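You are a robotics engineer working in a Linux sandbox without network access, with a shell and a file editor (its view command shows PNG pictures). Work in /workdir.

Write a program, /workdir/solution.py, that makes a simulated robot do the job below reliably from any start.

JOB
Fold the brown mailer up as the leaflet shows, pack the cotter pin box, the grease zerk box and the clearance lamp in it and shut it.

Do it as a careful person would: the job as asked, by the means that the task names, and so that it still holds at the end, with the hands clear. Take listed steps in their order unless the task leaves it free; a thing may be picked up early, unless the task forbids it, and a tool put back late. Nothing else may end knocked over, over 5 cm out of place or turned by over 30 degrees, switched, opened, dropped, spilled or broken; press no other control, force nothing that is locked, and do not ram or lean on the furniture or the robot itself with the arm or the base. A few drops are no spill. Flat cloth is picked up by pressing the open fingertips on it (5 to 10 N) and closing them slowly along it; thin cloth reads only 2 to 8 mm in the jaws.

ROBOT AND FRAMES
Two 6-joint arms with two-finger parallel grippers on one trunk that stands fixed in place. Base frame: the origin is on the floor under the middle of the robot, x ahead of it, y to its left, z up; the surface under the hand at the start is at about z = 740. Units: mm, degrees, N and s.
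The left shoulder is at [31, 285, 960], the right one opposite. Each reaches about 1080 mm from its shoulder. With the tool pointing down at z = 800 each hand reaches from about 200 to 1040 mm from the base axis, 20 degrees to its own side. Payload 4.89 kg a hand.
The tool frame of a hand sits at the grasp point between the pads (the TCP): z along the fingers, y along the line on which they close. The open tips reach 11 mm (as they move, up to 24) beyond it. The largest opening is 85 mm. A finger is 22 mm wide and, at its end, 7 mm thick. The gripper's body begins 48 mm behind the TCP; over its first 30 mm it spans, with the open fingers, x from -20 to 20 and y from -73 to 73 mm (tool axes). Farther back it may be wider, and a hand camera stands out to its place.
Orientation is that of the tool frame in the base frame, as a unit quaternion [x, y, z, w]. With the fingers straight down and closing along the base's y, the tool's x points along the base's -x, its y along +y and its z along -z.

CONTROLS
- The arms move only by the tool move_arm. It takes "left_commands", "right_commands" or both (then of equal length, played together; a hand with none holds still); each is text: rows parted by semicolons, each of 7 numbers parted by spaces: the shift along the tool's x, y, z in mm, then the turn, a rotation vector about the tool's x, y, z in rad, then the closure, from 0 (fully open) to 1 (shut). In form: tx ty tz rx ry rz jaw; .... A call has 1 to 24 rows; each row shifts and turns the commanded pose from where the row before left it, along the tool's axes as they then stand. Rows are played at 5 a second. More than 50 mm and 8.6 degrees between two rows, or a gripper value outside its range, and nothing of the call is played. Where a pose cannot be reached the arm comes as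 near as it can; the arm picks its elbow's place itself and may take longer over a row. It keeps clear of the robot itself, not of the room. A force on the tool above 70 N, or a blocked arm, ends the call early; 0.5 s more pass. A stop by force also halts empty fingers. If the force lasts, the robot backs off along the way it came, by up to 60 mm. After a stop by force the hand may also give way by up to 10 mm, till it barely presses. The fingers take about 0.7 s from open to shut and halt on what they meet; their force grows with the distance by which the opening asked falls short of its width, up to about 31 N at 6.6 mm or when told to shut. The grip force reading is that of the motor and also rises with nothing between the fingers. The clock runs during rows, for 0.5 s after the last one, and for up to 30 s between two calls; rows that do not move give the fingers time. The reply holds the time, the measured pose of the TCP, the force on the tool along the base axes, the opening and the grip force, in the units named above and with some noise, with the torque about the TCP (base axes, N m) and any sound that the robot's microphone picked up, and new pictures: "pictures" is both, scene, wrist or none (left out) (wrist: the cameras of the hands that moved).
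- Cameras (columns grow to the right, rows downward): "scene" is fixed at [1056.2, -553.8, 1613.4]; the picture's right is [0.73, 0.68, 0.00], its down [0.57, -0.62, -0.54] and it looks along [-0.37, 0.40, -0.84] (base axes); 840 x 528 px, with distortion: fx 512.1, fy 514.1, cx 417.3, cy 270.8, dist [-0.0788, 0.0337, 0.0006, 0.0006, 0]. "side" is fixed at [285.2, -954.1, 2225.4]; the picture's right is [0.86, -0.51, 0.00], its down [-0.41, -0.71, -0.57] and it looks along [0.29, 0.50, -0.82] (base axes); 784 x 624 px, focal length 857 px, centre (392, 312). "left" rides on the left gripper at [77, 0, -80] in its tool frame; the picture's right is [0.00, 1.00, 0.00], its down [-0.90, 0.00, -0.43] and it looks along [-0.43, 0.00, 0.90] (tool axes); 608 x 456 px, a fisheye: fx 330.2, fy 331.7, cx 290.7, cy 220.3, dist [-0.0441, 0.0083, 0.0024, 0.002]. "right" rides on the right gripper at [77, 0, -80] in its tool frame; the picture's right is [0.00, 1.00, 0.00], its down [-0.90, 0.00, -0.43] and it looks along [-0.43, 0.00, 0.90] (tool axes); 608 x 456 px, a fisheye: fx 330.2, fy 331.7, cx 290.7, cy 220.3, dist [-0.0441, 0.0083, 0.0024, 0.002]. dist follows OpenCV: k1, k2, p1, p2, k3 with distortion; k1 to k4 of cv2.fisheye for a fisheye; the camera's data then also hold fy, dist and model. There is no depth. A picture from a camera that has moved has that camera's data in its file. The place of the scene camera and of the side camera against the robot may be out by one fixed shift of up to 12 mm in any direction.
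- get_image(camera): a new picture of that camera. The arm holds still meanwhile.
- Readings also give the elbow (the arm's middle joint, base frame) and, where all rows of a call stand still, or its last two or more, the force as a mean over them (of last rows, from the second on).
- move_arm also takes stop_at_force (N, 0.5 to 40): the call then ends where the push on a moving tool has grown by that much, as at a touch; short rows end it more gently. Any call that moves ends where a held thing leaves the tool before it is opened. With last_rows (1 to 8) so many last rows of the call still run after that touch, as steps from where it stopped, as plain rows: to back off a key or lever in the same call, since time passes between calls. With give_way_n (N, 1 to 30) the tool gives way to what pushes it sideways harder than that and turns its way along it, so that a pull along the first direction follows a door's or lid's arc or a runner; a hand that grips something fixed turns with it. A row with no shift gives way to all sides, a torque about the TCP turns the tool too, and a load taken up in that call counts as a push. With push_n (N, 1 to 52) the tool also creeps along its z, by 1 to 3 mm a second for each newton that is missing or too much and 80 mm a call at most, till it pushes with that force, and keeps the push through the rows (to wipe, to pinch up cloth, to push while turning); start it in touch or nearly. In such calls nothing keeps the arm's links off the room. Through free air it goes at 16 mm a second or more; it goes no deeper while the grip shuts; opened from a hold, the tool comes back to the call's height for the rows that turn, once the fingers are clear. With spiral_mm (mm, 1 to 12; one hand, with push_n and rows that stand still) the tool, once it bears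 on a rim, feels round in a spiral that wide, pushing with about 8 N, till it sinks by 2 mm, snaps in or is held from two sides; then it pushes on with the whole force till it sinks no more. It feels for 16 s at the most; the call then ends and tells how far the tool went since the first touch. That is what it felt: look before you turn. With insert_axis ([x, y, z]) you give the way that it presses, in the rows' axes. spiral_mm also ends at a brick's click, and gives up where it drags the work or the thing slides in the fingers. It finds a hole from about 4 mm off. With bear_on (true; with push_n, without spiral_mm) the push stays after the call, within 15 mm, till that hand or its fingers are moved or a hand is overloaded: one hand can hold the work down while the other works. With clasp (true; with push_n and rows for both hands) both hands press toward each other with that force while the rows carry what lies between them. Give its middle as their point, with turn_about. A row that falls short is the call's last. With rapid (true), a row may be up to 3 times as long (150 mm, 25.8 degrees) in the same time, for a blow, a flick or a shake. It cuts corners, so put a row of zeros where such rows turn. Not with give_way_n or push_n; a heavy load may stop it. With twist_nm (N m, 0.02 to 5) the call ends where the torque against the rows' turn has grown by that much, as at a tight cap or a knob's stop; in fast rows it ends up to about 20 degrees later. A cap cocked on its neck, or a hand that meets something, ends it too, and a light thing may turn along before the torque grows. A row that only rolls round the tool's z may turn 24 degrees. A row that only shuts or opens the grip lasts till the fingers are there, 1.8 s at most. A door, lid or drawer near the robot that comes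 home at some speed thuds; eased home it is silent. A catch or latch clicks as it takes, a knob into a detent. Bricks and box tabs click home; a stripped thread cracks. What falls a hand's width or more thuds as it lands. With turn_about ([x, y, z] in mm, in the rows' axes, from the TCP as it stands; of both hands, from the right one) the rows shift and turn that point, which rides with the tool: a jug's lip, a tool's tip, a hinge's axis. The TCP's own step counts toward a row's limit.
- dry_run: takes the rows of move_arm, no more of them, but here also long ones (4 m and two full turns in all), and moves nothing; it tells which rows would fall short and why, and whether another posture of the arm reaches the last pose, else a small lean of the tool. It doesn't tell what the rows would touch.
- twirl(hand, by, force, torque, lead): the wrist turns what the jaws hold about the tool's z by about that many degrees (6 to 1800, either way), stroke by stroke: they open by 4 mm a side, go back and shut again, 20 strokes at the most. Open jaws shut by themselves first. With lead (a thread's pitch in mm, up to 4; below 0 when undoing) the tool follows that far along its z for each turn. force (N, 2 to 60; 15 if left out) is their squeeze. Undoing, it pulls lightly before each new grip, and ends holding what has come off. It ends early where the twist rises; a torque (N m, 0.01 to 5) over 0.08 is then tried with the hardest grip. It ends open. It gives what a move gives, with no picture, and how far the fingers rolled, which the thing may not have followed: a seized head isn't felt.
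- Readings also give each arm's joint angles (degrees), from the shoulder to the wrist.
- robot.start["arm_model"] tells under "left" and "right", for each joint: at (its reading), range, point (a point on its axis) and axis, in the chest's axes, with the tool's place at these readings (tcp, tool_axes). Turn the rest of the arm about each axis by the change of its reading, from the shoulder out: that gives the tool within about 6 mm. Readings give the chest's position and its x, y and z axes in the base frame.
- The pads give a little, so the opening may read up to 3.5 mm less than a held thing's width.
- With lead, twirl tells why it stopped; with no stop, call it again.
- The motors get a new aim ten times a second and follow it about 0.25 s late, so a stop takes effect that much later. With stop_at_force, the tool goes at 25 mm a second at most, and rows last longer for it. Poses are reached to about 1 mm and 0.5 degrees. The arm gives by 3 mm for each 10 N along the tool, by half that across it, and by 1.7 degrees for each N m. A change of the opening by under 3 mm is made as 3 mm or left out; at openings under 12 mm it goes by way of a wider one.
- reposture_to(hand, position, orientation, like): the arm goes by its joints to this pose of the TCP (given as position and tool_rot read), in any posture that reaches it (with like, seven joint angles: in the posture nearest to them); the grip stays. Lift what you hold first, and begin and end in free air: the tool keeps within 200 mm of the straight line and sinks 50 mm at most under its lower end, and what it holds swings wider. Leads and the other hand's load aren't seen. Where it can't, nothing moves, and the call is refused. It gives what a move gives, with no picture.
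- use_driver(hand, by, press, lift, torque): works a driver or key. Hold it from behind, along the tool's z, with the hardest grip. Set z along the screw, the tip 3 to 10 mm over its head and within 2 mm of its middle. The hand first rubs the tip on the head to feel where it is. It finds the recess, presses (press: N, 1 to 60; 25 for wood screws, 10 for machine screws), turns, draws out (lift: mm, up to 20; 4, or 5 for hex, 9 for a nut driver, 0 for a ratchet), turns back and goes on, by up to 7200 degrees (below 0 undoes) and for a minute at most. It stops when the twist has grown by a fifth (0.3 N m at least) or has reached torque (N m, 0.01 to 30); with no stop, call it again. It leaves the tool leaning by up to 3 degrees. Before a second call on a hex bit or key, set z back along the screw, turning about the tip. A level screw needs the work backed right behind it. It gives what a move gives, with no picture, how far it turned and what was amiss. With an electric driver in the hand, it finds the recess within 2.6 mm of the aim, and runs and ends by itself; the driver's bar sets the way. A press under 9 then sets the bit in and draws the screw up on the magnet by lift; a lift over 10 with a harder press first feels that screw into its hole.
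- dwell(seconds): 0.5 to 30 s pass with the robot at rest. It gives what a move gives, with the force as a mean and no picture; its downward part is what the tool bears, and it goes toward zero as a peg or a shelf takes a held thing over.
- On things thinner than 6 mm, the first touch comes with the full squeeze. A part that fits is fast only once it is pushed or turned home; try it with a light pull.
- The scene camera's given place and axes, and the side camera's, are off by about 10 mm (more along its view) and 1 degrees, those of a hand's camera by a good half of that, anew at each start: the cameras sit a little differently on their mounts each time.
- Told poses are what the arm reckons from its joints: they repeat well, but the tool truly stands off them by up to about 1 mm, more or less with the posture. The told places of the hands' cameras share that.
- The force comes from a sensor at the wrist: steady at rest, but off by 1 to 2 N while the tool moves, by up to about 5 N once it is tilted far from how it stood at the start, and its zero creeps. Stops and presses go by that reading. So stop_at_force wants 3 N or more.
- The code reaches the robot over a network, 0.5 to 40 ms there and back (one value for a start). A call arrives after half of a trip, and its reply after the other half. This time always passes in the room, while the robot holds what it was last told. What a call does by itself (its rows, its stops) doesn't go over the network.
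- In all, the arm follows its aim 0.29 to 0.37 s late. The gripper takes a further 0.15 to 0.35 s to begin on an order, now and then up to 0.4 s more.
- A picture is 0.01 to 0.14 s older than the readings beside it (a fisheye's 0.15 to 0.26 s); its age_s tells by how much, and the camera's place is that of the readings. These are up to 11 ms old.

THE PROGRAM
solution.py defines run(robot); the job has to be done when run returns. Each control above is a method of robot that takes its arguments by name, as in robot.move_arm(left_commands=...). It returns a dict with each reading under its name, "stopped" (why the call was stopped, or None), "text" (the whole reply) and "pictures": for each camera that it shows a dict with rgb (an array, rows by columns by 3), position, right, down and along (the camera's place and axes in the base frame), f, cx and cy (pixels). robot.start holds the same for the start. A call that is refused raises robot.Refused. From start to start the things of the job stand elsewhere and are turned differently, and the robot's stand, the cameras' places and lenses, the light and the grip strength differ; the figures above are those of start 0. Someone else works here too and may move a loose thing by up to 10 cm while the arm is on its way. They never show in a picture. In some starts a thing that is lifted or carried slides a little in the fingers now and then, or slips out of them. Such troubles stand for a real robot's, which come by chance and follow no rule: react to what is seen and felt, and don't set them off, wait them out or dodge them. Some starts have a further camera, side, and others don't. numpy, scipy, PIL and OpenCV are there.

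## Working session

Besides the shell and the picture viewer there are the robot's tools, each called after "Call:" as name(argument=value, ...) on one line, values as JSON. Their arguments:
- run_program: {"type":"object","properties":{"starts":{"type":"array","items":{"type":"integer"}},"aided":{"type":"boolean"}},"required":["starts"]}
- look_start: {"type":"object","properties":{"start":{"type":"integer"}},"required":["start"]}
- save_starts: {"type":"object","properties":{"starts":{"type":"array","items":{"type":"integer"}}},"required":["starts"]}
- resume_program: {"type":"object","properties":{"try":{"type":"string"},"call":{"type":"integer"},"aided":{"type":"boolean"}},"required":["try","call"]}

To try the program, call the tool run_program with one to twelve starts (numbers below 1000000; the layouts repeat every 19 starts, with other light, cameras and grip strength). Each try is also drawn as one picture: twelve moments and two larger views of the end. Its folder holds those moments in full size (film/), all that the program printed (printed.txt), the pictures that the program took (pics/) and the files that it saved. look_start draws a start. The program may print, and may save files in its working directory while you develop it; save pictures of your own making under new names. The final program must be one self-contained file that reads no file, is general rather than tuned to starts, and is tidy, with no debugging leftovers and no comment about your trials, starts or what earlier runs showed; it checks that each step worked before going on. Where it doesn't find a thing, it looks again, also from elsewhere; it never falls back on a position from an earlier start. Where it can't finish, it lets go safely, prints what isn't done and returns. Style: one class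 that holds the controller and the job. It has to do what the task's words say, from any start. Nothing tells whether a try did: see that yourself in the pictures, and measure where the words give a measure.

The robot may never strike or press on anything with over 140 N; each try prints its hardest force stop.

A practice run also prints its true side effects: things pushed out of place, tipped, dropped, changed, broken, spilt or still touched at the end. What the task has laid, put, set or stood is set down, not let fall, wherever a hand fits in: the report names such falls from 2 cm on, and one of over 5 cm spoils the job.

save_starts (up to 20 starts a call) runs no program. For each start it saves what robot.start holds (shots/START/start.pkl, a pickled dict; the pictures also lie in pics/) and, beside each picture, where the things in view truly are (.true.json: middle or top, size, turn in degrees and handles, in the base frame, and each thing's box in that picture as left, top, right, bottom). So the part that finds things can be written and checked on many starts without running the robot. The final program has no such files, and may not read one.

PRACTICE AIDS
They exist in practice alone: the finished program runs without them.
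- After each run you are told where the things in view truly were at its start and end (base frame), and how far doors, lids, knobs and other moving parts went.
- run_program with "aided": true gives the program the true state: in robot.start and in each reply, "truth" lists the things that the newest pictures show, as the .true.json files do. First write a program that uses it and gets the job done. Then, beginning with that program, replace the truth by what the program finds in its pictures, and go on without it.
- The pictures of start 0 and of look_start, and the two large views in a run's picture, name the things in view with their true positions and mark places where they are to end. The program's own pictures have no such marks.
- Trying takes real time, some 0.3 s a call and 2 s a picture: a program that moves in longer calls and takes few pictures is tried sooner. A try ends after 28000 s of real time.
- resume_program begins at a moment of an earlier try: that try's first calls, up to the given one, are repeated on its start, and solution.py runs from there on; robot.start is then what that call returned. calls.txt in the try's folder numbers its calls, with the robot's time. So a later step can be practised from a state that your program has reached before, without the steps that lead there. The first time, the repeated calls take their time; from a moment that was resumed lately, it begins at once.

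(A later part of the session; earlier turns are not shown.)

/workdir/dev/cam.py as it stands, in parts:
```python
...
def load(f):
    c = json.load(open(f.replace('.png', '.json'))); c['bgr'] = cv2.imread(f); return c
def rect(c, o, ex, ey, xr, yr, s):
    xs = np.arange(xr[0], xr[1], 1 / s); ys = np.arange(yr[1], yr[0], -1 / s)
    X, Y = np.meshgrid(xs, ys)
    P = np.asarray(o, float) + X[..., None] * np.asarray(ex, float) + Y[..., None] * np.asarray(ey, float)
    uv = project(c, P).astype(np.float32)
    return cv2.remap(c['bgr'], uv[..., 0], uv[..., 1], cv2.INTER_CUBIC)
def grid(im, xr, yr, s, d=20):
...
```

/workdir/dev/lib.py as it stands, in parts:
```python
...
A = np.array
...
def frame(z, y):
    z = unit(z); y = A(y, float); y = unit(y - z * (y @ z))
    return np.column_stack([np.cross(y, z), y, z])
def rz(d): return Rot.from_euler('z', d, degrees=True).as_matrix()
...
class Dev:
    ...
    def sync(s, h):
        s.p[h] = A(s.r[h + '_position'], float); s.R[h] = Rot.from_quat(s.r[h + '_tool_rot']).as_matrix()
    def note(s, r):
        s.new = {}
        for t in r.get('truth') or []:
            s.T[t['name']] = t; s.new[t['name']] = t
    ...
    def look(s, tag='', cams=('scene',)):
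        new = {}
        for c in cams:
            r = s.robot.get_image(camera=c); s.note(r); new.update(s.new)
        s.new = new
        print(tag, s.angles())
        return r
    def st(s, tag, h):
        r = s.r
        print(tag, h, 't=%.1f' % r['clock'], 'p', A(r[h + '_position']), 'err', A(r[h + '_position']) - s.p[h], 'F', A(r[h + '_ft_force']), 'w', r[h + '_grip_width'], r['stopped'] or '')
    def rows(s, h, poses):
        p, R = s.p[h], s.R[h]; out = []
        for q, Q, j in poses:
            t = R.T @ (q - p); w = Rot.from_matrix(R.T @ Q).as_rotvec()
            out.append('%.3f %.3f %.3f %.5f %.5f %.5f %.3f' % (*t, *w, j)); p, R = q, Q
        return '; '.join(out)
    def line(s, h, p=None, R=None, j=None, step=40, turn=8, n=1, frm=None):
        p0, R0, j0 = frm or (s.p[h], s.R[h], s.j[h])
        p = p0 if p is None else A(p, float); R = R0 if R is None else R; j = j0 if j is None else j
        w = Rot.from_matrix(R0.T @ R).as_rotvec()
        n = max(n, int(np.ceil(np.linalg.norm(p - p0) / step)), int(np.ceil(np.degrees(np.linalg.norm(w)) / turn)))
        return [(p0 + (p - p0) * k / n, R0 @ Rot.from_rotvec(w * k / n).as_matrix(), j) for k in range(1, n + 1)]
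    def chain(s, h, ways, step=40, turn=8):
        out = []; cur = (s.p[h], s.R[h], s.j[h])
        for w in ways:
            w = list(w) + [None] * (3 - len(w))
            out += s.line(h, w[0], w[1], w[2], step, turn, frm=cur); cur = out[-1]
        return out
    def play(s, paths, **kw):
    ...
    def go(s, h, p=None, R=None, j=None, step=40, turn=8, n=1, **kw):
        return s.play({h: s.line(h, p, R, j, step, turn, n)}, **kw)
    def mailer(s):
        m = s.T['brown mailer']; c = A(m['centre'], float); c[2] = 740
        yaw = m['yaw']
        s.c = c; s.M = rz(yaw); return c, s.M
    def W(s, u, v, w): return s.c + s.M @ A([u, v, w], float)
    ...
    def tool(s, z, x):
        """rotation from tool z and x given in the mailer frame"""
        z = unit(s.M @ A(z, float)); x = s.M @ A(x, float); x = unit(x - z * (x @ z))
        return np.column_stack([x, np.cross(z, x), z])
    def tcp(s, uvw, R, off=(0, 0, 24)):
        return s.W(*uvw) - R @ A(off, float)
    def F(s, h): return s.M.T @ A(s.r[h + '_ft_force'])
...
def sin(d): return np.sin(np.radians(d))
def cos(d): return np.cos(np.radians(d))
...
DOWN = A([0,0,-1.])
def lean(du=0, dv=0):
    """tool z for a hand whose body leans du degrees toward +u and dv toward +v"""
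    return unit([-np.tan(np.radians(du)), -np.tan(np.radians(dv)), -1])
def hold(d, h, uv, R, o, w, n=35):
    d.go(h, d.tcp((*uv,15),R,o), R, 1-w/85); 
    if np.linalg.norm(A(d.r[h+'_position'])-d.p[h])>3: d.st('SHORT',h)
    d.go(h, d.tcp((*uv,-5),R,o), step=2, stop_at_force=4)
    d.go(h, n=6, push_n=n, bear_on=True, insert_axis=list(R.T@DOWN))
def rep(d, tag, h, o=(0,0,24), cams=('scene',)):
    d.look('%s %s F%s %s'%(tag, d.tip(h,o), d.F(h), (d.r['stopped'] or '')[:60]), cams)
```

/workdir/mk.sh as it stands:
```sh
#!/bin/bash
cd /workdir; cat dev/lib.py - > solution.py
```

Call:
resume_program(try="012_start12", call=10, aided=true)

```text
start 12: the program ran to its end; ended at 20 s after 0 calls; force stops 0; side effects: order box is still touched; picture: runs/013_start12/film.png
truly, at the start (base frame, mm): brown mailer middle [646.0, -113.0, 741.0], turned -104.0 degrees; cotter pin box middle [819.0, 194.0, 748.0], turned 29.0 degrees; brown mailer inside top [650.0, -114.0, 743.0], turned -104.0 degrees; grease zerk box middle [777.0, 350.0, 748.0], turned -176.0 degrees; clearance lamp middle [792.0, -350.0, 748.0], turned -95.0 degrees; brown mailer right inner wall middle [596.0, -321.0, 741.0], turned to 0.0 degrees (shut 90.0, open 0.0); brown mailer right wall top middle [605.0, -283.0, 741.0], turned to 0.0 degrees (shut 90.0, open 0.0); brown mailer right front ear middle [529.0, -208.0, 741.0], turned to -0.0 degrees (shut 90.0, open 0.0); brown mailer right outer wall middle [614.0, -244.0, 741.0], turned to -0.0 degrees (shut 90.0, open 0.0); brown mailer right back ear middle [707.0, -251.0, 741.0], turned to 0.0 degrees (shut 90.0, open 0.0); brown mailer front wall middle [556.0, -91.0, 741.0], turned to -0.0 degrees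 (shut 90.0, open 0.0); brown mailer back wall middle [737.0, -135.0, 741.0], turned to -0.0 degrees (shut 90.0, open 0.0); brown mailer right lid wing middle [798.0, -267.0, 741.0], turned to 0.0 degrees (shut 90.0, open 0.0); brown mailer left inner wall middle [697.0, 95.0, 741.0], turned to 0.0 degrees (shut 90.0, open 0.0); brown mailer lid middle [825.0, -157.0, 741.0], turned to -0.0 degrees (shut 90.0, open 0.0); brown mailer left front ear middle [585.0, 25.0, 741.0], turned to -0.0 degrees (shut 90.0, open 0.0)
truly, at the end (base frame, mm): brown mailer middle [600.0, -70.0, 741.0], turned -98.0 degrees; cotter pin box middle [819.0, 194.0, 748.0], turned 29.0 degrees; brown mailer inside top [604.0, -70.0, 743.0], turned -98.0 degrees; grease zerk box middle [777.0, 350.0, 748.0], turned -176.0 degrees; clearance lamp middle [792.0, -350.0, 748.0], turned -95.0 degrees; brown mailer left outer wall middle [619.0, 64.0, 741.0], turned to 0.0 degrees (shut 90.0, open 0.0); brown mailer front wall middle [508.0, -57.0, 742.0], turned to 0.1 degrees (shut 90.0, open 0.0); brown mailer back wall middle [692.0, -83.0, 742.0], turned to 0.0 degrees (shut 90.0, open 0.0); brown mailer right front ear middle [492.0, -176.0, 742.0], turned to 0.0 degrees (shut 90.0, open 0.0); brown mailer left front ear middle [526.0, 62.0, 742.0], turned to 0.0 degrees (shut 90.0, open 0.0); brown mailer left back ear middle [708.0, 36.0, 742.0], turned to 0.0 degrees (shut 90.0, open 0.0); brown mailer left wall top middle [625.0, 103.0, 742.0], turned to -0.0 degrees (shut 90.0, open 0.0); brown mailer left inner wall middle [630.0, 142.0, 742.0], turned to 0.0 degrees (shut 90.0, open 0.0); brown mailer right outer wall middle [580.0, -204.0, 742.0], turned to 0.0 degrees (shut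 90.0, open 0.0); brown mailer right back ear middle [673.0, -202.0, 742.0], turned to 0.1 degrees (shut 90.0, open 0.0); brown mailer lid middle [782.0, -96.0, 742.0], turned to -0.0 degrees (shut 90.0, open 0.0)
truly, parts that move: brown mailer right inner wall turns from 90 (shut) to 0 (open) degrees: 0 at the start, 0 to 0 on the way, -0 at the end; brown mailer right wall top turns from 90 (shut) to 0 (open) degrees: 0 at the start, 0 to 0 on the way, -0 at the end; brown mailer right front ear turns from 90 (shut) to 0 (open) degrees: -0 at the start, -0 to -0 on the way, 0 at the end; brown mailer right outer wall turns from 90 (shut) to 0 (open) degrees: -0 at the start, -0 to -0 on the way, 0 at the end; brown mailer right back ear turns from 90 (shut) to 0 (open) degrees: 0 at the start, 0 to 0.1 on the way, 0.1 at the end; brown mailer front wall turns from 90 (shut) to 0 (open) degrees: -0 at the start, -0 to 0.1 on the way, 0.1 at the end; brown mailer back wall turns from 90 (shut) to 0 (open) degrees: -0 at the start, -0 to -0 on the way, 0 at the end; brown mailer right lid wing turns from 90 (shut) to 0 (open) degrees: 0 at the start, 0 to 0 on the way, 0 at the end
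clock: 19.5
left_position: [605.3, -30.4, 753.1]
left_tool_rot: [0.07, 0.998, 0.0, 0.003]
left_ft_force: [-10.2, 6.3, 35.3]
left_still pressing with: 35
left_torque: [0.16, 0.09, -0.01]
left_grip_width: 85.7
left_finger_force: 1.0
left_joint angles: [28.7, 45.6, 0.0, 86.5, 132.4, 90.1, 20.7]
left_elbow: [323.0, 268.0, 1257.1]
right_position: [401.5, -97.4, 758.8]
right_tool_rot: [0.114, 0.913, 0.094, 0.38]
right_ft_force: [0.2, 1.7, -1.4]
right_torque: [-0.15, -0.13, -0.17]
right_grip_width: 0.0
right_finger_force: 19.9
right_joint angles: [37.9, 47.6, 0.0, 142.6, 231.7, 111.8, 43.9]
right_elbow: [303.1, -221.0, 1246.2]
right hand out of reach, approached as far as the arm can: row 9 (row 9: the arm would meet the robot's body; short by 29.0 mm and 0.0 degrees)
right joints allow a turn about the tool's z of: [130.0, -210.0]
chest position: [-0.9, 0.3, 960.1]
chest axes: [[1.0, 0.0, 0.0009], [0.0, 1.0, -0.0002], [-0.0009, 0.0002, 1.0]]
dict_keys(['stopped', 'text', 'clock', 'left_position', 'left_tool_rot', 'left_ft_force', 'left_still pressing with', 'left_torque', 'left_grip_width', 'left_finger_force', 'left_joint angles', 'left_elbow', 'right_position', 'right_tool_rot', 'right_ft_force', 'right_torque', 'right_grip_width', 'right_finger_force', 'right_joint angles', 'right_elbow', 'right hand out of reach, approached as far as the arm can', "right joints allow a turn about the tool's z of", 'chest position', 'chest axes', 'truth', 'pictures', 'arm_model'])
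```

```bash
cd /workdir; ./mk.sh <<'E'
def run(robot):
    d = Dev(robot); d.mailer()
    R=frame(DOWN,[0,1,0]); o=(0,0,24)
    d.play({'left': d.line('left', d.tcp((0,0,20),R,o), R, 1.), 'right': d.line('right', [500,-380,900], j=1.)})
    for n,s in ((4,60),(10,-60),(25,60)):
        d.go('left', d.p['left']-[0,0,30], step=3, stop_at_force=3)
        d.play({'left': d.line('left', n=4)+d.line('left', d.p['left']+[0,s,0], step=6)}, push_n=n); d.st('slid','left')
        d.go('left', d.p['left']+[0,0,15]); d.look(n); d.mailer()
    P={'left':(-215,0),'right':(215,0)}
    d.play({h: d.chain(h,[(d.tcp((*P[h],60),R),),(d.tcp((*P[h],12),R),)]) for h in P})
    for h in P: d.go(h, d.p[h]-[0,0,30], step=3, stop_at_force=3)
    d.play({h: d.line(h,n=4)+[(d.c+rz(a)@(d.p[h]-d.c), rz(a)@R, 1.) for a in np.linspace(0,14,11)[1:]] for h in P}, push_n=6); d.st('l','left'); d.st('r','right')
    d.play({h: d.line(h,d.p[h]+[0,0,60]) for h in P}); d.look('turned')
    for x in (450,500):
      for y in (-150,-50):
        out=[]
        for du,dv in ((0,25),(0,35),(20,25),(20,35),(35,25),(35,35),(50,10)):
            d.M=rz(-90); Rr=d.tool(lean(du,-dv),[0,-1,0]); p=A([x,y,720.])-Rr[:,2]*24
            t=robot.dry_run(right_commands=d.rows('right',[(p,Rr,1.)]))['text']
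            out.append('ok' if 'every row' in t else t[t.find('('):][:70])
        print(x,y,out)
E
```

```text
(no output)
```

Call:
run_program(starts=[12], aided=true)

```text
start 12: the program ran to its end; ended at 34 s after 47 calls; force stops 0; side effects: none; picture: runs/014_start12/film.png
truly, at the start (base frame, mm): brown mailer middle [646.0, -113.0, 741.0], turned -104.0 degrees; cotter pin box middle [819.0, 194.0, 748.0], turned 29.0 degrees; brown mailer inside top [650.0, -114.0, 743.0], turned -104.0 degrees; grease zerk box middle [777.0, 350.0, 748.0], turned -176.0 degrees; clearance lamp middle [792.0, -350.0, 748.0], turned -95.0 degrees; brown mailer right inner wall middle [596.0, -321.0, 741.0], turned to 0.0 degrees (shut 90.0, open 0.0); brown mailer right wall top middle [605.0, -283.0, 741.0], turned to 0.0 degrees (shut 90.0, open 0.0); brown mailer right front ear middle [529.0, -208.0, 741.0], turned to -0.0 degrees (shut 90.0, open 0.0); brown mailer right outer wall middle [614.0, -244.0, 741.0], turned to -0.0 degrees (shut 90.0, open 0.0); brown mailer right back ear middle [707.0, -251.0, 741.0], turned to 0.0 degrees (shut 90.0, open 0.0); brown mailer front wall middle [556.0, -91.0, 741.0], turned to -0.0 degrees (shut 90.0, open 0.0); brown mailer back wall middle [737.0, -135.0, 741.0], turned to -0.0 degrees (shut 90.0, open 0.0); brown mailer right lid wing middle [798.0, -267.0, 741.0], turned to 0.0 degrees (shut 90.0, open 0.0); brown mailer left inner wall middle [697.0, 95.0, 741.0], turned to 0.0 degrees (shut 90.0, open 0.0); brown mailer lid middle [825.0, -157.0, 741.0], turned to -0.0 degrees (shut 90.0, open 0.0); brown mailer left front ear middle [585.0, 25.0, 741.0], turned to -0.0 degrees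 (shut 90.0, open 0.0)
truly, at the end (base frame, mm): brown mailer middle [653.0, -71.0, 742.0], turned -94.0 degrees; cotter pin box middle [819.0, 194.0, 748.0], turned 29.0 degrees; brown mailer inside top [657.0, -71.0, 743.0], turned -94.0 degrees; grease zerk box middle [777.0, 350.0, 748.0], turned -176.0 degrees; clearance lamp middle [792.0, -350.0, 748.0], turned -95.0 degrees; brown mailer right inner wall middle [639.0, -284.0, 742.0], turned to 0.0 degrees (shut 90.0, open 0.0); brown mailer left inner wall middle [668.0, 143.0, 742.0], turned to 0.0 degrees (shut 90.0, open 0.0); brown mailer right wall top middle [641.0, -245.0, 742.0], turned to -0.0 degrees (shut 90.0, open 0.0); brown mailer left wall top middle [666.0, 104.0, 742.0], turned to -0.0 degrees (shut 90.0, open 0.0); brown mailer right outer wall middle [644.0, -205.0, 742.0], turned to 0.0 degrees (shut 90.0, open 0.0); brown mailer left outer wall middle [663.0, 64.0, 742.0], turned to -0.0 degrees (shut 90.0, open 0.0); brown mailer left front ear middle [570.0, 56.0, 742.0], turned to 0.0 degrees (shut 90.0, open 0.0); brown mailer right back ear middle [736.0, -197.0, 742.0], turned to 0.0 degrees (shut 90.0, open 0.0); brown mailer right front ear middle [554.0, -184.0, 742.0], turned to 0.0 degrees (shut 90.0, open 0.0); brown mailer left back ear middle [753.0, 43.0, 742.0], turned to 0.0 degrees (shut 90.0, open 0.0); brown mailer right lid wing middle [829.0, -197.0, 742.0], turned to 0.0 degrees (shut 90.0, open 0.0)
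truly, parts that move: brown mailer right inner wall turns from 90 (shut) to 0 (open) degrees: 0 at the start, 0 to 0 on the way, 0 at the end; brown mailer right wall top turns from 90 (shut) to 0 (open) degrees: 0 at the start, 0 to 0 on the way, -0 at the end; brown mailer right front ear turns from 90 (shut) to 0 (open) degrees: -0 at the start, -0 to -0 on the way, 0 at the end; brown mailer right outer wall turns from 90 (shut) to 0 (open) degrees: -0 at the start, -0 to -0 on the way, 0 at the end; brown mailer right back ear turns from 90 (shut) to 0 (open) degrees: 0 at the start, 0 to 0 on the way, 0 at the end; brown mailer front wall turns from 90 (shut) to 0 (open) degrees: -0 at the start, -0 to -0 on the way, 0 at the end; brown mailer back wall turns from 90 (shut) to 0 (open) degrees: -0 at the start, -0 to -0 on the way, -0 at the end; brown mailer right lid wing turns from 90 (shut) to 0 (open) degrees: 0 at the start, 0 to 0 on the way, 0 at the end
slid left t=9.7 p [647.6 -52.9 766.9] err [0. 0. 0.] F [-0.5 -1.6  3.7] w 0.0 
4 F=0 B=-0 lfe=0 rfe=0 lbe=0 rbe=0 lo=0 lt=0 ro=0 rt=0 LID=0 | [647.0, -72.0, 742.0] yaw -106.0 tilt 0
slid left t=16.9 p [ 647.3 -112.8  766.8] err [0. 0. 0.] F [-1.3  5.  10.9] w 0.0 
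10 F=0 B=-0 lfe=0 rfe=0 lbe=0 rbe=0 lo=0 lt=0 ro=0 rt=0 LID=0 | [650.0, -117.0, 741.0] yaw -104.0 tilt 0
slid left t=23.0 p [648.4 -58.7 766.6] err [0. 0. 0.] F [-0.6 -9.7 22.4] w 0.0 
   off left 13.554703980537598
25 F=0 B=-0 lfe=0 rfe=0 lbe=0 rbe=0 lo=0 lt=0 ro=0 rt=-0 LID=-0 | [652.0, -70.0, 742.0] yaw -105.0 tilt 0
   off left 10.806966844275689
l left t=32.3 p [653.9 148.7 766.5] err [0. 0. 0.] F [2.5 0.2 4.3] w 0.0 
r right t=32.3 p [ 646.8 -284.5  766.6] err [0. 0. 0.] F [-2.5 -0.7  5.7] w 0.0 
turned lfe=0 rfe=0 lbe=0 rbe=0 lo=-0 lt=-0 li=0 ro=0 rt=-0 ri=0 rw=0 | [653.0, -71.0, 742.0] yaw -94.0 tilt 0
450 -150 ['ok', 'ok', 'ok', 'ok', 'ok', 'ok', 'ok']
450 -50 ['ok', 'ok', 'ok', 'ok', 'ok', 'ok', 'ok']
500 -150 ['ok', 'ok', 'ok', 'ok', 'ok', 'ok', 'ok']
500 -50 ['ok', 'ok', 'ok', 'ok', 'ok', 'ok', 'ok']
```

```bash
cd /workdir; cat >> dev/lib.py <<'E'
def settle(d, *hs):
    """re-base the commanded pose on the reading, in free air"""
    d.r = d.robot.dwell(seconds=0.5)
    for h in hs: d.sync(h)
def release(d, h, up=45):
    d.go(h, d.p[h]+[0,0,up], step=15); settle(d, h)
def square(d, goal):
    R=frame(DOWN,[0,1,0]); P={'left':(-205,0),'right':(205,0)}
    for k in range(4):
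        d.mailer(); a=-90-d.T['brown mailer']['yaw']; t=A([*goal,740])-d.c
        if abs(a)<1 and np.linalg.norm(t)<5: break
        a*=1.3; t*=1.3
        d.play({h: d.chain(h,[(d.tcp((*P[h],60),R),R,1.),(d.tcp((*P[h],10),R),)]) for h in P})
        d.play({h: d.line(h,d.tcp((*P[h],-1),R),n=3)+[(d.c+t*s+rz(a*s)@(d.tcp((*P[h],-1),R)-d.c), R, 1.) for s in np.linspace(0,1,13)] for h in P})
        d.play({h: d.line(h,d.p[h]+[0,0,60]) for h in P}); d.look('dragged',('scene',))
    d.mailer()
E
./mk.sh <<'E'
def run(robot):
    d = Dev(robot); square(d,(600,-40))
    Rc=d.tool(lean(0,25),[0,-1,0])
    d.go('right',[500,-400,950])
    d.go('left', d.W(0,60,190), Rc, 0.); d.look('',('left',))
    d.go('left', d.W(-100,0,90), Rc, 0.); d.look('',('left',))
    RL=d.tool(lean(-40,0),[0,-1,0])
    d.go('left', d.tcp((-70,0,60),RL), RL, 1.)
    hold(d,'left',(-70,0),RL,(0,0,24),0,40)
    U=35
    def pose(a):
        R=d.tool(lean(15,-28),[0,-1,0])
        r=np.interp(a,[0,70,100],[72,72,62]); s=np.interp(a,[0,40,70,100],[18,13,10,0])
        return d.tcp((U,-56.5-r*cos(a)-1.5*sin(a),1.5+r*sin(a)-1.5*cos(a)),R,(-11,0,24-s)),R,1.
    p,R,_=pose(-8)
    d.play({'right': d.chain('right',[(p+d.M@[0,-30,60],R,1.),(p+d.M@[0,-30,0],),(p,)])}); rep(d,'under','right')
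    a0=-8
    for a in (15,30,5,60,30,90,60,105,75,120,90):
        d.play({'right': [pose(x) for x in np.linspace(a0,a,9)[1:]]+[pose(a)]*3}); a0=a
        rep(d,a,'right')
    robot.dwell(seconds=30); rep(d,'30s','right')
E
```

```text
(no output)
```

Call:
run_program(starts=[12], aided=true)

```text
start 12: the program ran to its end; ended at 94 s after 43 calls; force stops 0; side effects: order box is still touched; order box front is still touched; picture: runs/015_start12/film.png
truly, at the start (base frame, mm): brown mailer middle [646.0, -113.0, 741.0], turned -104.0 degrees; cotter pin box middle [819.0, 194.0, 748.0], turned 29.0 degrees; brown mailer inside top [650.0, -114.0, 743.0], turned -104.0 degrees; grease zerk box middle [777.0, 350.0, 748.0], turned -176.0 degrees; clearance lamp middle [792.0, -350.0, 748.0], turned -95.0 degrees; brown mailer right inner wall middle [596.0, -321.0, 741.0], turned to 0.0 degrees (shut 90.0, open 0.0); brown mailer right wall top middle [605.0, -283.0, 741.0], turned to 0.0 degrees (shut 90.0, open 0.0); brown mailer right front ear middle [529.0, -208.0, 741.0], turned to -0.0 degrees (shut 90.0, open 0.0); brown mailer right outer wall middle [614.0, -244.0, 741.0], turned to -0.0 degrees (shut 90.0, open 0.0); brown mailer right back ear middle [707.0, -251.0, 741.0], turned to 0.0 degrees (shut 90.0, open 0.0); brown mailer front wall middle [556.0, -91.0, 741.0], turned to -0.0 degrees (shut 90.0, open 0.0); brown mailer back wall middle [737.0, -135.0, 741.0], turned to -0.0 degrees (shut 90.0, open 0.0); brown mailer right lid wing middle [798.0, -267.0, 741.0], turned to 0.0 degrees (shut 90.0, open 0.0); brown mailer left inner wall middle [697.0, 95.0, 741.0], turned to 0.0 degrees (shut 90.0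, open 0.0); brown mailer lid middle [825.0, -157.0, 741.0], turned to -0.0 degrees (shut 90.0, open 0.0); brown mailer left front ear middle [585.0, 25.0, 741.0], turned to -0.0 degrees (shut 90.0, open 0.0)
truly, at the end (base frame, mm): brown mailer middle [602.0, -40.0, 741.0], turned -90.0 degrees; cotter pin box middle [819.0, 194.0, 748.0], turned 29.0 degrees; brown mailer inside top [606.0, -40.0, 743.0], turned -90.0 degrees; grease zerk box middle [777.0, 350.0, 748.0], turned -176.0 degrees; clearance lamp middle [792.0, -350.0, 748.0], turned -95.0 degrees; brown mailer left outer wall middle [601.0, 95.0, 742.0], turned to 0.0 degrees (shut 90.0, open 0.0); brown mailer front wall middle [545.0, -41.0, 778.0], turned to 88.5 degrees (shut 90.0, open 0.0); brown mailer left front ear middle [544.0, 80.0, 777.0], turned to 0.0 degrees (shut 90.0, open 0.0); brown mailer left wall top middle [601.0, 135.0, 742.0], turned to -0.1 degrees (shut 90.0, open 0.0); brown mailer right front ear middle [545.0, -161.0, 777.0], turned to 0.0 degrees (shut 90.0, open 0.0); brown mailer left back ear middle [693.0, 80.0, 742.0], turned to 0.0 degrees (shut 90.0, open 0.0); brown mailer back wall middle [695.0, -40.0, 741.0], turned to 0.0 degrees (shut 90.0, open 0.0); brown mailer left inner wall middle [601.0, 174.0, 741.0], turned to 0.1 degrees (shut 90.0, open 0.0); brown mailer right outer wall middle [603.0, -175.0, 742.0], turned to 0.0 degrees (shut 90.0, open 0.0); brown mailer right wall top middle [603.0, -215.0, 742.0], turned to -0.1 degrees (shut 90.0, open 0.0); brown mailer left lid wing middle [785.0, 75.0, 742.0], turned to 0.0 degrees (shut 90.0, open 0.0)
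truly, parts that move: brown mailer right inner wall turns from 90 (shut) to 0 (open) degrees: 0 at the start, 0 to 0.1 on the way, 0.1 at the end; brown mailer right wall top turns from 90 (shut) to 0 (open) degrees: 0 at the start, -0.1 to 0 on the way, -0.1 at the end; brown mailer right front ear turns from 90 (shut) to 0 (open) degrees: -0 at the start, -0 to -0 on the way, 0 at the end; brown mailer right outer wall turns from 90 (shut) to 0 (open) degrees: -0 at the start, -0 to -0 on the way, 0 at the end; brown mailer right back ear turns from 90 (shut) to 0 (open) degrees: 0 at the start, 0 to 0 on the way, 0 at the end; brown mailer front wall turns from 90 (shut) to 0 (open) degrees: -0 at the start, -0 to 117 on the way, 88.5 at the end; brown mailer back wall turns from 90 (shut) to 0 (open) degrees: -0 at the start, -0 to -0 on the way, 0 at the end; brown mailer right lid wing turns from 90 (shut) to 0 (open) degrees: 0 at the start, 0 to 0 on the way, 0 at the end
dragged lfe=0 rfe=0 lbe=0 rbe=0 lo=0 lt=-0 li=0 ro=0 rt=-0 ri=0 rw=0 | [606.0, -29.0, 742.0] yaw -91.0 tilt 0
dragged lfe=0 rfe=0 lbe=0 rbe=0 lo=0 lt=-0 li=0 ro=0 rt=-0 ri=0 lw=0 | [600.0, -40.0, 742.0] yaw -90.0 tilt 0
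 F=0 B=-0 lbe=0 rbe=0 lo=0 lt=-0 ro=0 rt=-0 LID=0 lw=0 rw=0 | [600.0, -40.0, 742.0] yaw -90.0 tilt 0
 F=0 B=-0 lfe=0 lbe=0 rbe=0 lo=0 lt=-0 li=0 ro=0 LID=0 lw=0 | [600.0, -40.0, 742.0] yaw -90.0 tilt 0
under [  29.8 -130.5  -29.5] F[-0.9  0.1 -1.1]  F=0 B=-0 lfe=0 rfe=0 lbe=0 lo=0 lt=-0 li=0 ro=0 rt=-0 lw=0 | [601.0, -40.0, 741.0] yaw -90.0 tilt 0
15 [  30.8 -130.9   -0.4] F[ 0.4 -2.5 -4.2]  F=13 B=0 lfe=0 rfe=0 lbe=0 lo=0 lt=-0 li=0 ro=0 rt=-0 lw=0 | [601.0, -40.0, 741.0] yaw -90.0 tilt 0
30 [  31.  -124.8   19.3] F[-1.4 -1.4 -4.1]  F=28 B=0 lfe=0 rfe=0 lbe=0 lo=0 lt=-0 li=0 ro=0 rt=-0 lw=0 | [601.0, -40.0, 741.0] yaw -90.0 tilt 0
5 [  29.8 -131.5  -13.2] F[-0.7  0.6 -1. ]  F=11 B=0 lfe=0 rfe=0 lbe=0 lo=0 lt=-0 li=0 ro=0 rt=-0 lw=0 | [601.0, -40.0, 741.0] yaw -90.0 tilt 0
60 [ 31.5 -99.7  48.4] F[-0.3 -1.6 -4.4]  F=59 B=0 lfe=0 rfe=0 lbe=0 lo=0 lt=-0 li=0 ro=0 rt=-0 lw=0 | [601.0, -40.0, 741.0] yaw -90.0 tilt 0
30 [  30.5 -123.8   19.3] F[-0.8  0.  -0.5]  F=29 B=0 lfe=0 rfe=0 lbe=0 lo=0 lt=-0 li=0 ro=0 rt=-0 lw=0 | [601.0, -40.0, 741.0] yaw -90.0 tilt 0
90 [ 32.8 -66.4  59.4] F[-2.  -3.1 -1.2]  F=90 B=0 lfe=0 rfe=0 lbe=0 lo=0 lt=-0 li=0 ro=0 rt=-0 lw=0 | [601.0, -40.0, 741.0] yaw -90.0 tilt 0
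60 [ 31.3 -99.1  48.5] F[-1.4  0.6 -1.1]  F=59 B=0 lfe=0 rfe=0 lbe=0 lo=0 lt=-0 li=0 ro=0 rt=-0 lw=0 | [601.0, -40.0, 741.0] yaw -90.0 tilt 0
105 [ 33.6 -52.   57.6] F[-2.1 -2.5  0.7]  F=103 B=0 lfe=0 rfe=0 lbe=0 lo=0 lt=-0 li=0 ro=0 rt=-0 lw=0 | [601.0, -40.0, 741.0] yaw -90.0 tilt 0
75 [ 31.7 -82.7  56.7] F[-0.5 -0.4 -1.3]  F=75 B=0 lfe=0 rfe=0 lbe=0 lo=0 lt=-0 li=0 ro=0 rt=-0 lw=0 | [602.0, -40.0, 741.0] yaw -90.0 tilt 0
120 [ 34.  -37.7  51.8] F[-1.1 -2.   1.5]  F=117 B=0 lfe=0 rfe=0 lbe=0 rbe=0 lo=0 lt=-0 li=0 ro=0 rt=-0 | [602.0, -40.0, 741.0] yaw -90.0 tilt 0
90 [ 33.  -67.1  58.6] F[-1.  -0.2 -1. ]  F=89 B=0 lfe=0 rfe=0 lbe=0 lo=0 lt=-0 li=0 ro=0 rt=-0 lw=0 | [602.0, -40.0, 741.0] yaw -90.0 tilt 0
30s [ 33.  -67.1  58.6] F[-1.  -0.2 -1. ]  F=88 B=0 lfe=0 rfe=0 lbe=0 lo=0 lt=-0 li=0 ro=0 rt=-0 lw=0 | [602.0, -40.0, 741.0] yaw -90.0 tilt 0
```

```bash
cd /workdir; tail -32 runs/015_start12/calls.txt | tr '\n' ';'; ./mk.sh <<'E'
def run(robot):
    d = Dev(robot); d.look(); d.mailer()
    U=35
    def pose(a):
        R=d.tool(lean(15,-28),[0,-1,0])
        r=np.interp(a,[0,70,100],[72,72,62]); s=np.interp(a,[0,40,70,100],[18,13,10,0])
        return d.tcp((U,-56.5-r*cos(a)-1.5*sin(a),1.5+r*sin(a)-1.5*cos(a)),R,(-11,0,24-s)),R,1.
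    a0=60
    for a in (15,90,25,105,30,120,40,135,40,150,50,165,60,175,70):
        d.play({'right': [pose(x) for x in np.linspace(a0,a,13)[1:]]+[pose(a)]*3}); a0=a
        r=robot.get_image(camera='scene'); d.note(r); print(a, d.F('right'), d.new.get('brown mailer front wall',{}).get('now'), d.T['brown mailer']['tilt'])
    robot.dwell(seconds=30); rep(d,'30s','right')
E
```

```text
12 19.5 s move_arm;13 19.5 s get_image;14 21.4 s move_arm;15 22.5 s move_arm;16 24.6 s move_arm;17 26.4 s move_arm;18 29.7 s move_arm;19 29.8 s get_image;20 32.7 s move_arm;21 32.7 s get_image;22 35.6 s move_arm;23 35.6 s get_image;24 38.5 s move_arm;25 38.5 s get_image;26 41.5 s move_arm;27 41.5 s get_image;28 45.3 s move_arm;29 45.3 s get_image;30 48.2 s move_arm;31 48.2 s get_image;32 51.1 s move_arm;33 51.2 s get_image;34 54.1 s move_arm;35 54.1 s get_image;36 57.0 s move_arm;37 57.0 s get_image;38 59.9 s move_arm;39 60.0 s get_image;40 62.9 s move_arm;41 62.9 s get_image;42 93.5 s dwell;43 93.5 s get_image;
```

Call:
resume_program(try="015_start12", call=27, aided=true)

```text
start 12: the program ran to its end; ended at 129 s after 33 calls; force stops 1, the hardest at 72 N; side effects: order box is still touched; picture: runs/016_start12/film.png
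truly, at the start (base frame, mm): brown mailer middle [646.0, -113.0, 741.0], turned -104.0 degrees; cotter pin box middle [819.0, 194.0, 748.0], turned 29.0 degrees; brown mailer inside top [650.0, -114.0, 743.0], turned -104.0 degrees; grease zerk box middle [777.0, 350.0, 748.0], turned -176.0 degrees; clearance lamp middle [792.0, -350.0, 748.0], turned -95.0 degrees; brown mailer right inner wall middle [596.0, -321.0, 741.0], turned to 0.0 degrees (shut 90.0, open 0.0); brown mailer right wall top middle [605.0, -283.0, 741.0], turned to 0.0 degrees (shut 90.0, open 0.0); brown mailer right front ear middle [529.0, -208.0, 741.0], turned to -0.0 degrees (shut 90.0, open 0.0); brown mailer right outer wall middle [614.0, -244.0, 741.0], turned to -0.0 degrees (shut 90.0, open 0.0); brown mailer right back ear middle [707.0, -251.0, 741.0], turned to 0.0 degrees (shut 90.0, open 0.0); brown mailer front wall middle [556.0, -91.0, 741.0], turned to -0.0 degrees (shut 90.0, open 0.0); brown mailer back wall middle [737.0, -135.0, 741.0], turned to -0.0 degrees (shut 90.0, open 0.0); brown mailer right lid wing middle [798.0, -267.0, 741.0], turned to 0.0 degrees (shut 90.0, open 0.0); brown mailer left inner wall middle [697.0, 95.0, 741.0], turned to 0.0 degrees (shut 90.0, open 0.0); brown mailer lid middle [825.0, -157.0, 741.0], turned to -0.0 degrees (shut 90.0, open 0.0); brown mailer left front ear middle [585.0, 25.0, 741.0], turned to -0.0 degrees (shut 90.0, open 0.0)
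truly, at the end (base frame, mm): brown mailer middle [618.0, -38.0, 741.0], turned -80.0 degrees; cotter pin box middle [819.0, 194.0, 748.0], turned 29.0 degrees; brown mailer inside top [622.0, -37.0, 743.0], turned -80.0 degrees; grease zerk box middle [777.0, 350.0, 748.0], turned -176.0 degrees; clearance lamp middle [792.0, -350.0, 748.0], turned -95.0 degrees; brown mailer left outer wall middle [595.0, 95.0, 742.0], turned to 0.0 degrees (shut 90.0, open 0.0); brown mailer front wall middle [556.0, -49.0, 777.0], turned to 79.7 degrees (shut 90.0, open 0.0); brown mailer left front ear middle [535.0, 70.0, 776.0], turned to -1.1 degrees (shut 90.0, open 0.0); brown mailer left wall top middle [588.0, 134.0, 742.0], turned to -0.1 degrees (shut 90.0, open 0.0); brown mailer left back ear middle [688.0, 96.0, 742.0], turned to 0.0 degrees (shut 90.0, open 0.0); brown mailer right front ear middle [576.0, -167.0, 776.0], turned to -1.2 degrees (shut 90.0, open 0.0); brown mailer back wall middle [710.0, -22.0, 741.0], turned to -0.0 degrees (shut 90.0, open 0.0); brown mailer left inner wall middle [582.0, 173.0, 741.0], turned to 0.1 degrees (shut 90.0, open 0.0); brown mailer left lid wing middle [780.0, 106.0, 742.0], turned to 0.0 degrees (shut 90.0, open 0.0); brown mailer right outer wall middle [641.0, -171.0, 742.0], turned to 0.0 degrees (shut 90.0, open 0.0); brown mailer lid middle [800.0, -6.0, 741.0], turned to 0.0 degrees (shut 90.0, open 0.0)
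truly, parts that move: brown mailer right inner wall turns from 90 (shut) to 0 (open) degrees: 0 at the start, 0 to 0.1 on the way, 0.1 at the end; brown mailer right wall top turns from 90 (shut) to 0 (open) degrees: 0 at the start, -0.1 to 0 on the way, -0.1 at the end; brown mailer right front ear turns from 90 (shut) to 0 (open) degrees: -0 at the start, -1.9 to -0 on the way, -1.2 at the end; brown mailer right outer wall turns from 90 (shut) to 0 (open) degrees: -0 at the start, -0 to -0 on the way, 0 at the end; brown mailer right back ear turns from 90 (shut) to 0 (open) degrees: 0 at the start, 0 to 0.1 on the way, 0.1 at the end; brown mailer front wall turns from 90 (shut) to 0 (open) degrees: -0 at the start, -0 to 135.5 on the way, 79.7 at the end; brown mailer back wall turns from 90 (shut) to 0 (open) degrees: -0 at the start, -0 to -0 on the way, -0 at the end; brown mailer right lid wing turns from 90 (shut) to 0 (open) degrees: 0 at the start, 0 to 0 on the way, 0 at the end
 F=59 B=0 lfe=0 rfe=0 lbe=0 lo=0 lt=-0 li=0 ro=0 rt=-0 lw=0 | [601.0, -40.0, 741.0] yaw -90.0 tilt 0
15 [-1.1  0.4 -0.8] 27.8 0
90 [-1.6 -2.7 -1.2] 90.6 0
25 [-0.9  0.4 -0.6] 45.3 0
105 [-1.4 -3.  -0.7] 103.9 0
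30 [-0.8  0.4 -0.6] 52.6 0
120 [-2.1 -1.3  1. ] 118.8 0
40 [-1.3  0.7 -1. ] 60.8 0
   off right 6.498039123533334
135 [  0.1 -12.9  11.6] 125.8 0
40 [-0.9  0.5 -0.6] 67.5 0
   off right 17.16804922068192
150 [  2.4 -26.2  35.7] 127.6 0
50 [-0.9  1.1 -1.1] 71.6 0
   off right 22.712464299362264
165 [  0.9 -26.4  48.6] 134.2 0
60 [-1.1  0.7 -0.6] 134.2 0
   >> ['stops so far: 1, the hardest at 72 N', 'stopped in row 14 (right hand): the force on the tool passed its limit at 72 N (the readings are from after the stop); the commanded pose is now the measured one']
175 [-1.2 -2.1  2.4] 135.5 0
   >> ['stops so far: 1, the hardest at 72 N']
70 [-1.   0.9 -0.6] 79.8 0
30s [ 30.6 -87.8  54. ] F[-1.   0.9 -0.6]  F=80 B=-0 lfe=-1 rfe=-1 lbe=0 lo=0 lt=-0 li=0 ro=0 LID=0 lw=0 | [618.0, -38.0, 741.0] yaw -80.0 tilt 0
```

```bash
cd /workdir; ./mk.sh <<'E'
def run(robot):
    d = Dev(robot); d.look(); d.mailer()
    U=35
    def pose(a):
        R=d.tool(lean(15,np.interp(a,[90,150],[-28,-5])),[0,-1,0])
        r=np.interp(a,[0,70,100],[72,72,60]); s=np.interp(a,[0,40,70,100],[18,13,10,0])
        return d.tcp((U,-56.5-r*cos(a)-1.5*sin(a),1.5+r*sin(a)-1.5*cos(a)),R,(-10,0,24-s)),R,1.
    def arc(a0,a,w=3): d.play({'right': [pose(x) for x in np.linspace(a0,a,17)[1:]]+[pose(a)]*w})
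    def f(tag):
        r=robot.get_image(camera='scene'); d.note(r); return d.new.get('brown mailer front wall',{}).get('now')
    arc(60,15)
    release(d,'left',60)
    RL=d.tool(lean(-30,0),[0,-1,0]); d.go('left',d.tcp((-185,0,50),RL),RL)
    hold(d,'left',(-185,0),RL,(0,0,24),0,40)
    a0=15
    for a,w,lo in ((120,0,40),(120,0,40),(120,15,40),(135,0,50),(135,0,50),(150,0,60),(160,0,65),(170,0,70),(175,0,70)):
        arc(a0,a); 
        if w: robot.dwell(seconds=w)
        pk=f(''); F=d.F('right'); arc(a,lo); a0=lo
        print(a,w,'peak',pk,F,'rest',f(''))
    robot.dwell(seconds=30); print('30s',f(''))
    # bend it back
    R=d.tool(lean(0,0),[0,-1,0])
    d.play({'right':d.chain('right',[(d.tcp((U,-100,95),R),R),(d.tcp((U,-20,95),R),),(d.tcp((U,-20,60),R),)])})
    for a in (80,70,60,45,30):
        d.go('right', d.tcp((U,-56.5-62*cos(a)+1.5*sin(a),62*sin(a)+3),R,(10,0,24)),step=5); pk=f(''); F=d.F('right')
        d.go('right', d.tcp((U,-25,60),R),step=10); print('back',a,pk,F,'rest',f(''))
E
```

```text
(no output)
```

Call:
resume_program(try="015_start12", call=27, aided=true)

```text
start 12: the program ran to its end; ended at 210 s after 68 calls; force stops 0; side effects: order box left inner is still touched; picture: runs/017_start12/film.png
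truly, at the start (base frame, mm): brown mailer middle [646.0, -113.0, 741.0], turned -104.0 degrees; cotter pin box middle [819.0, 194.0, 748.0], turned 29.0 degrees; brown mailer inside top [650.0, -114.0, 743.0], turned -104.0 degrees; grease zerk box middle [777.0, 350.0, 748.0], turned -176.0 degrees; clearance lamp middle [792.0, -350.0, 748.0], turned -95.0 degrees; brown mailer right inner wall middle [596.0, -321.0, 741.0], turned to 0.0 degrees (shut 90.0, open 0.0); brown mailer right wall top middle [605.0, -283.0, 741.0], turned to 0.0 degrees (shut 90.0, open 0.0); brown mailer right front ear middle [529.0, -208.0, 741.0], turned to -0.0 degrees (shut 90.0, open 0.0); brown mailer right outer wall middle [614.0, -244.0, 741.0], turned to -0.0 degrees (shut 90.0, open 0.0); brown mailer right back ear middle [707.0, -251.0, 741.0], turned to 0.0 degrees (shut 90.0, open 0.0); brown mailer front wall middle [556.0, -91.0, 741.0], turned to -0.0 degrees (shut 90.0, open 0.0); brown mailer back wall middle [737.0, -135.0, 741.0], turned to -0.0 degrees (shut 90.0, open 0.0); brown mailer right lid wing middle [798.0, -267.0, 741.0], turned to 0.0 degrees (shut 90.0, open 0.0); brown mailer left inner wall middle [697.0, 95.0, 741.0], turned to 0.0 degrees (shut 90.0, open 0.0); brown mailer lid middle [825.0, -157.0, 741.0], turned to -0.0 degrees (shut 90.0, open 0.0); brown mailer left front ear middle [585.0, 25.0, 741.0], turned to -0.0 degrees (shut 90.0, open 0.0)
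truly, at the end (base frame, mm): brown mailer middle [616.0, -39.0, 742.0], turned -86.0 degrees; cotter pin box middle [819.0, 194.0, 748.0], turned 29.0 degrees; brown mailer inside top [620.0, -39.0, 743.0], turned -86.0 degrees; grease zerk box middle [777.0, 350.0, 748.0], turned -176.0 degrees; clearance lamp middle [792.0, -350.0, 748.0], turned -95.0 degrees; brown mailer left inner wall middle [602.0, 174.0, 741.0], turned to 0.7 degrees (shut 90.0, open 0.0); brown mailer left wall top middle [605.0, 135.0, 741.0], turned to -0.1 degrees (shut 90.0, open 0.0); brown mailer left outer wall middle [607.0, 95.0, 742.0], turned to -0.8 degrees (shut 90.0, open 0.0); brown mailer front wall middle [539.0, -45.0, 771.0], turned to 54.2 degrees (shut 90.0, open 0.0); brown mailer right front ear middle [545.0, -165.0, 768.0], turned to -6.9 degrees (shut 90.0, open 0.0); brown mailer left front ear middle [528.0, 75.0, 769.0], turned to -9.0 degrees (shut 90.0, open 0.0); brown mailer left back ear middle [700.0, 87.0, 742.0], turned to 0.1 degrees (shut 90.0, open 0.0); brown mailer right outer wall middle [626.0, -174.0, 742.0], turned to 0.3 degrees (shut 90.0, open 0.0); brown mailer back wall middle [709.0, -33.0, 742.0], turned to -0.1 degrees (shut 90.0, open 0.0); brown mailer right wall top middle [628.0, -214.0, 742.0], turned to -0.0 degrees (shut 90.0, open 0.0); brown mailer right back ear middle [716.0, -153.0, 742.0], turned to 0.4 degrees (shut 90.0, open 0.0)
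truly, parts that move: brown mailer right inner wall turns from 90 (shut) to 0 (open) degrees: 0 at the start, 0 to 0.1 on the way, 0.1 at the end; brown mailer right wall top turns from 90 (shut) to 0 (open) degrees: 0 at the start, -0.1 to 0 on the way, -0 at the end; brown mailer right front ear turns from 90 (shut) to 0 (open) degrees: -0 at the start, -30.1 to -0 on the way, -6.9 at the end; brown mailer right outer wall turns from 90 (shut) to 0 (open) degrees: -0 at the start, -0 to 0.4 on the way, 0.3 at the end; brown mailer right back ear turns from 90 (shut) to 0 (open) degrees: 0 at the start, 0 to 0.4 on the way, 0.4 at the end; brown mailer front wall turns from 90 (shut) to 0 (open) degrees: -0 at the start, -0 to 151.6 on the way, 54.2 at the end; brown mailer back wall turns from 90 (shut) to 0 (open) degrees: -0 at the start, -0.6 to -0 on the way, -0.1 at the end; brown mailer right lid wing turns from 90 (shut) to 0 (open) degrees: 0 at the start, 0 to 0 on the way, 0 at the end
 F=59 B=0 lfe=0 rfe=0 lbe=0 lo=0 lt=-0 li=0 ro=0 rt=-0 lw=0 | [601.0, -40.0, 741.0] yaw -90.0 tilt 0
   off left 16.315023751131914
120 0 peak 114.8 [-1.6 -2.4 -0.5] rest 59.0
120 0 peak 115.6 [-2. -3.  0.] rest 62.7
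120 15 peak 115.2 [-1.4 -2.   0.2] rest 67.4
135 0 peak 130.8 [ 0.6 -2.   2. ] rest 72.2
135 0 peak 130.8 [-1.5 -1.4  1.4] rest 74.2
   off right 5.031312718770017
150 0 peak 141.4 [-1.4 -3.  11.3] rest 79.1
   off right 9.791652681338052
160 0 peak 145.2 [-1.1 -6.9 23.2] rest 82.6
   off right 15.53122388500454
170 0 peak 148.9 [  0.7 -10.   35.1] rest 85.5
   off right 16.796063355974365
175 0 peak 151.6 [  2.7 -11.6  38.5] rest 87.5
30s 87.5
back 80 64.6 [ 0.7  1.1 -0.1] rest 69.4
back 70 54.6 [ 0.1  1.  -0.3] rest 69.5
back 60 45.9 [-0.1  1.6  0.2] rest 69.1
back 45 36.8 [0.1 1.2 1.1] rest 64.1
back 30 25.9 [-0.2  1.   0.9] rest 54.2
```

```bash
cd /workdir; ls runs/015_start12/pics | grep left.png; python3 -c "
import sys,glob; sys.path.insert(0,'dev')
from cam import *
f=sorted(glob.glob('runs/015_start12/pics/*left.png'))[1:]
xr=(-270,160); yr=(-150,320); s=2
im=rect(load(f[0]),[600,-40,743],[0,-1,0],[1,0,0],xr,yr,s); a=grid(im,xr,yr,s)
xr=(-270,-35); yr=(-140,173); s=3
im=rect(load(f[1]),[600,-40,743],[0,-1,0],[1,0,0],xr,yr,s); b=grid(im,xr,yr,s)
cv2.imwrite('v/a.png',np.hstack([a[:939],b[:939]]))"
```

```text
000_left.png
013_left.png
016_left.png
```

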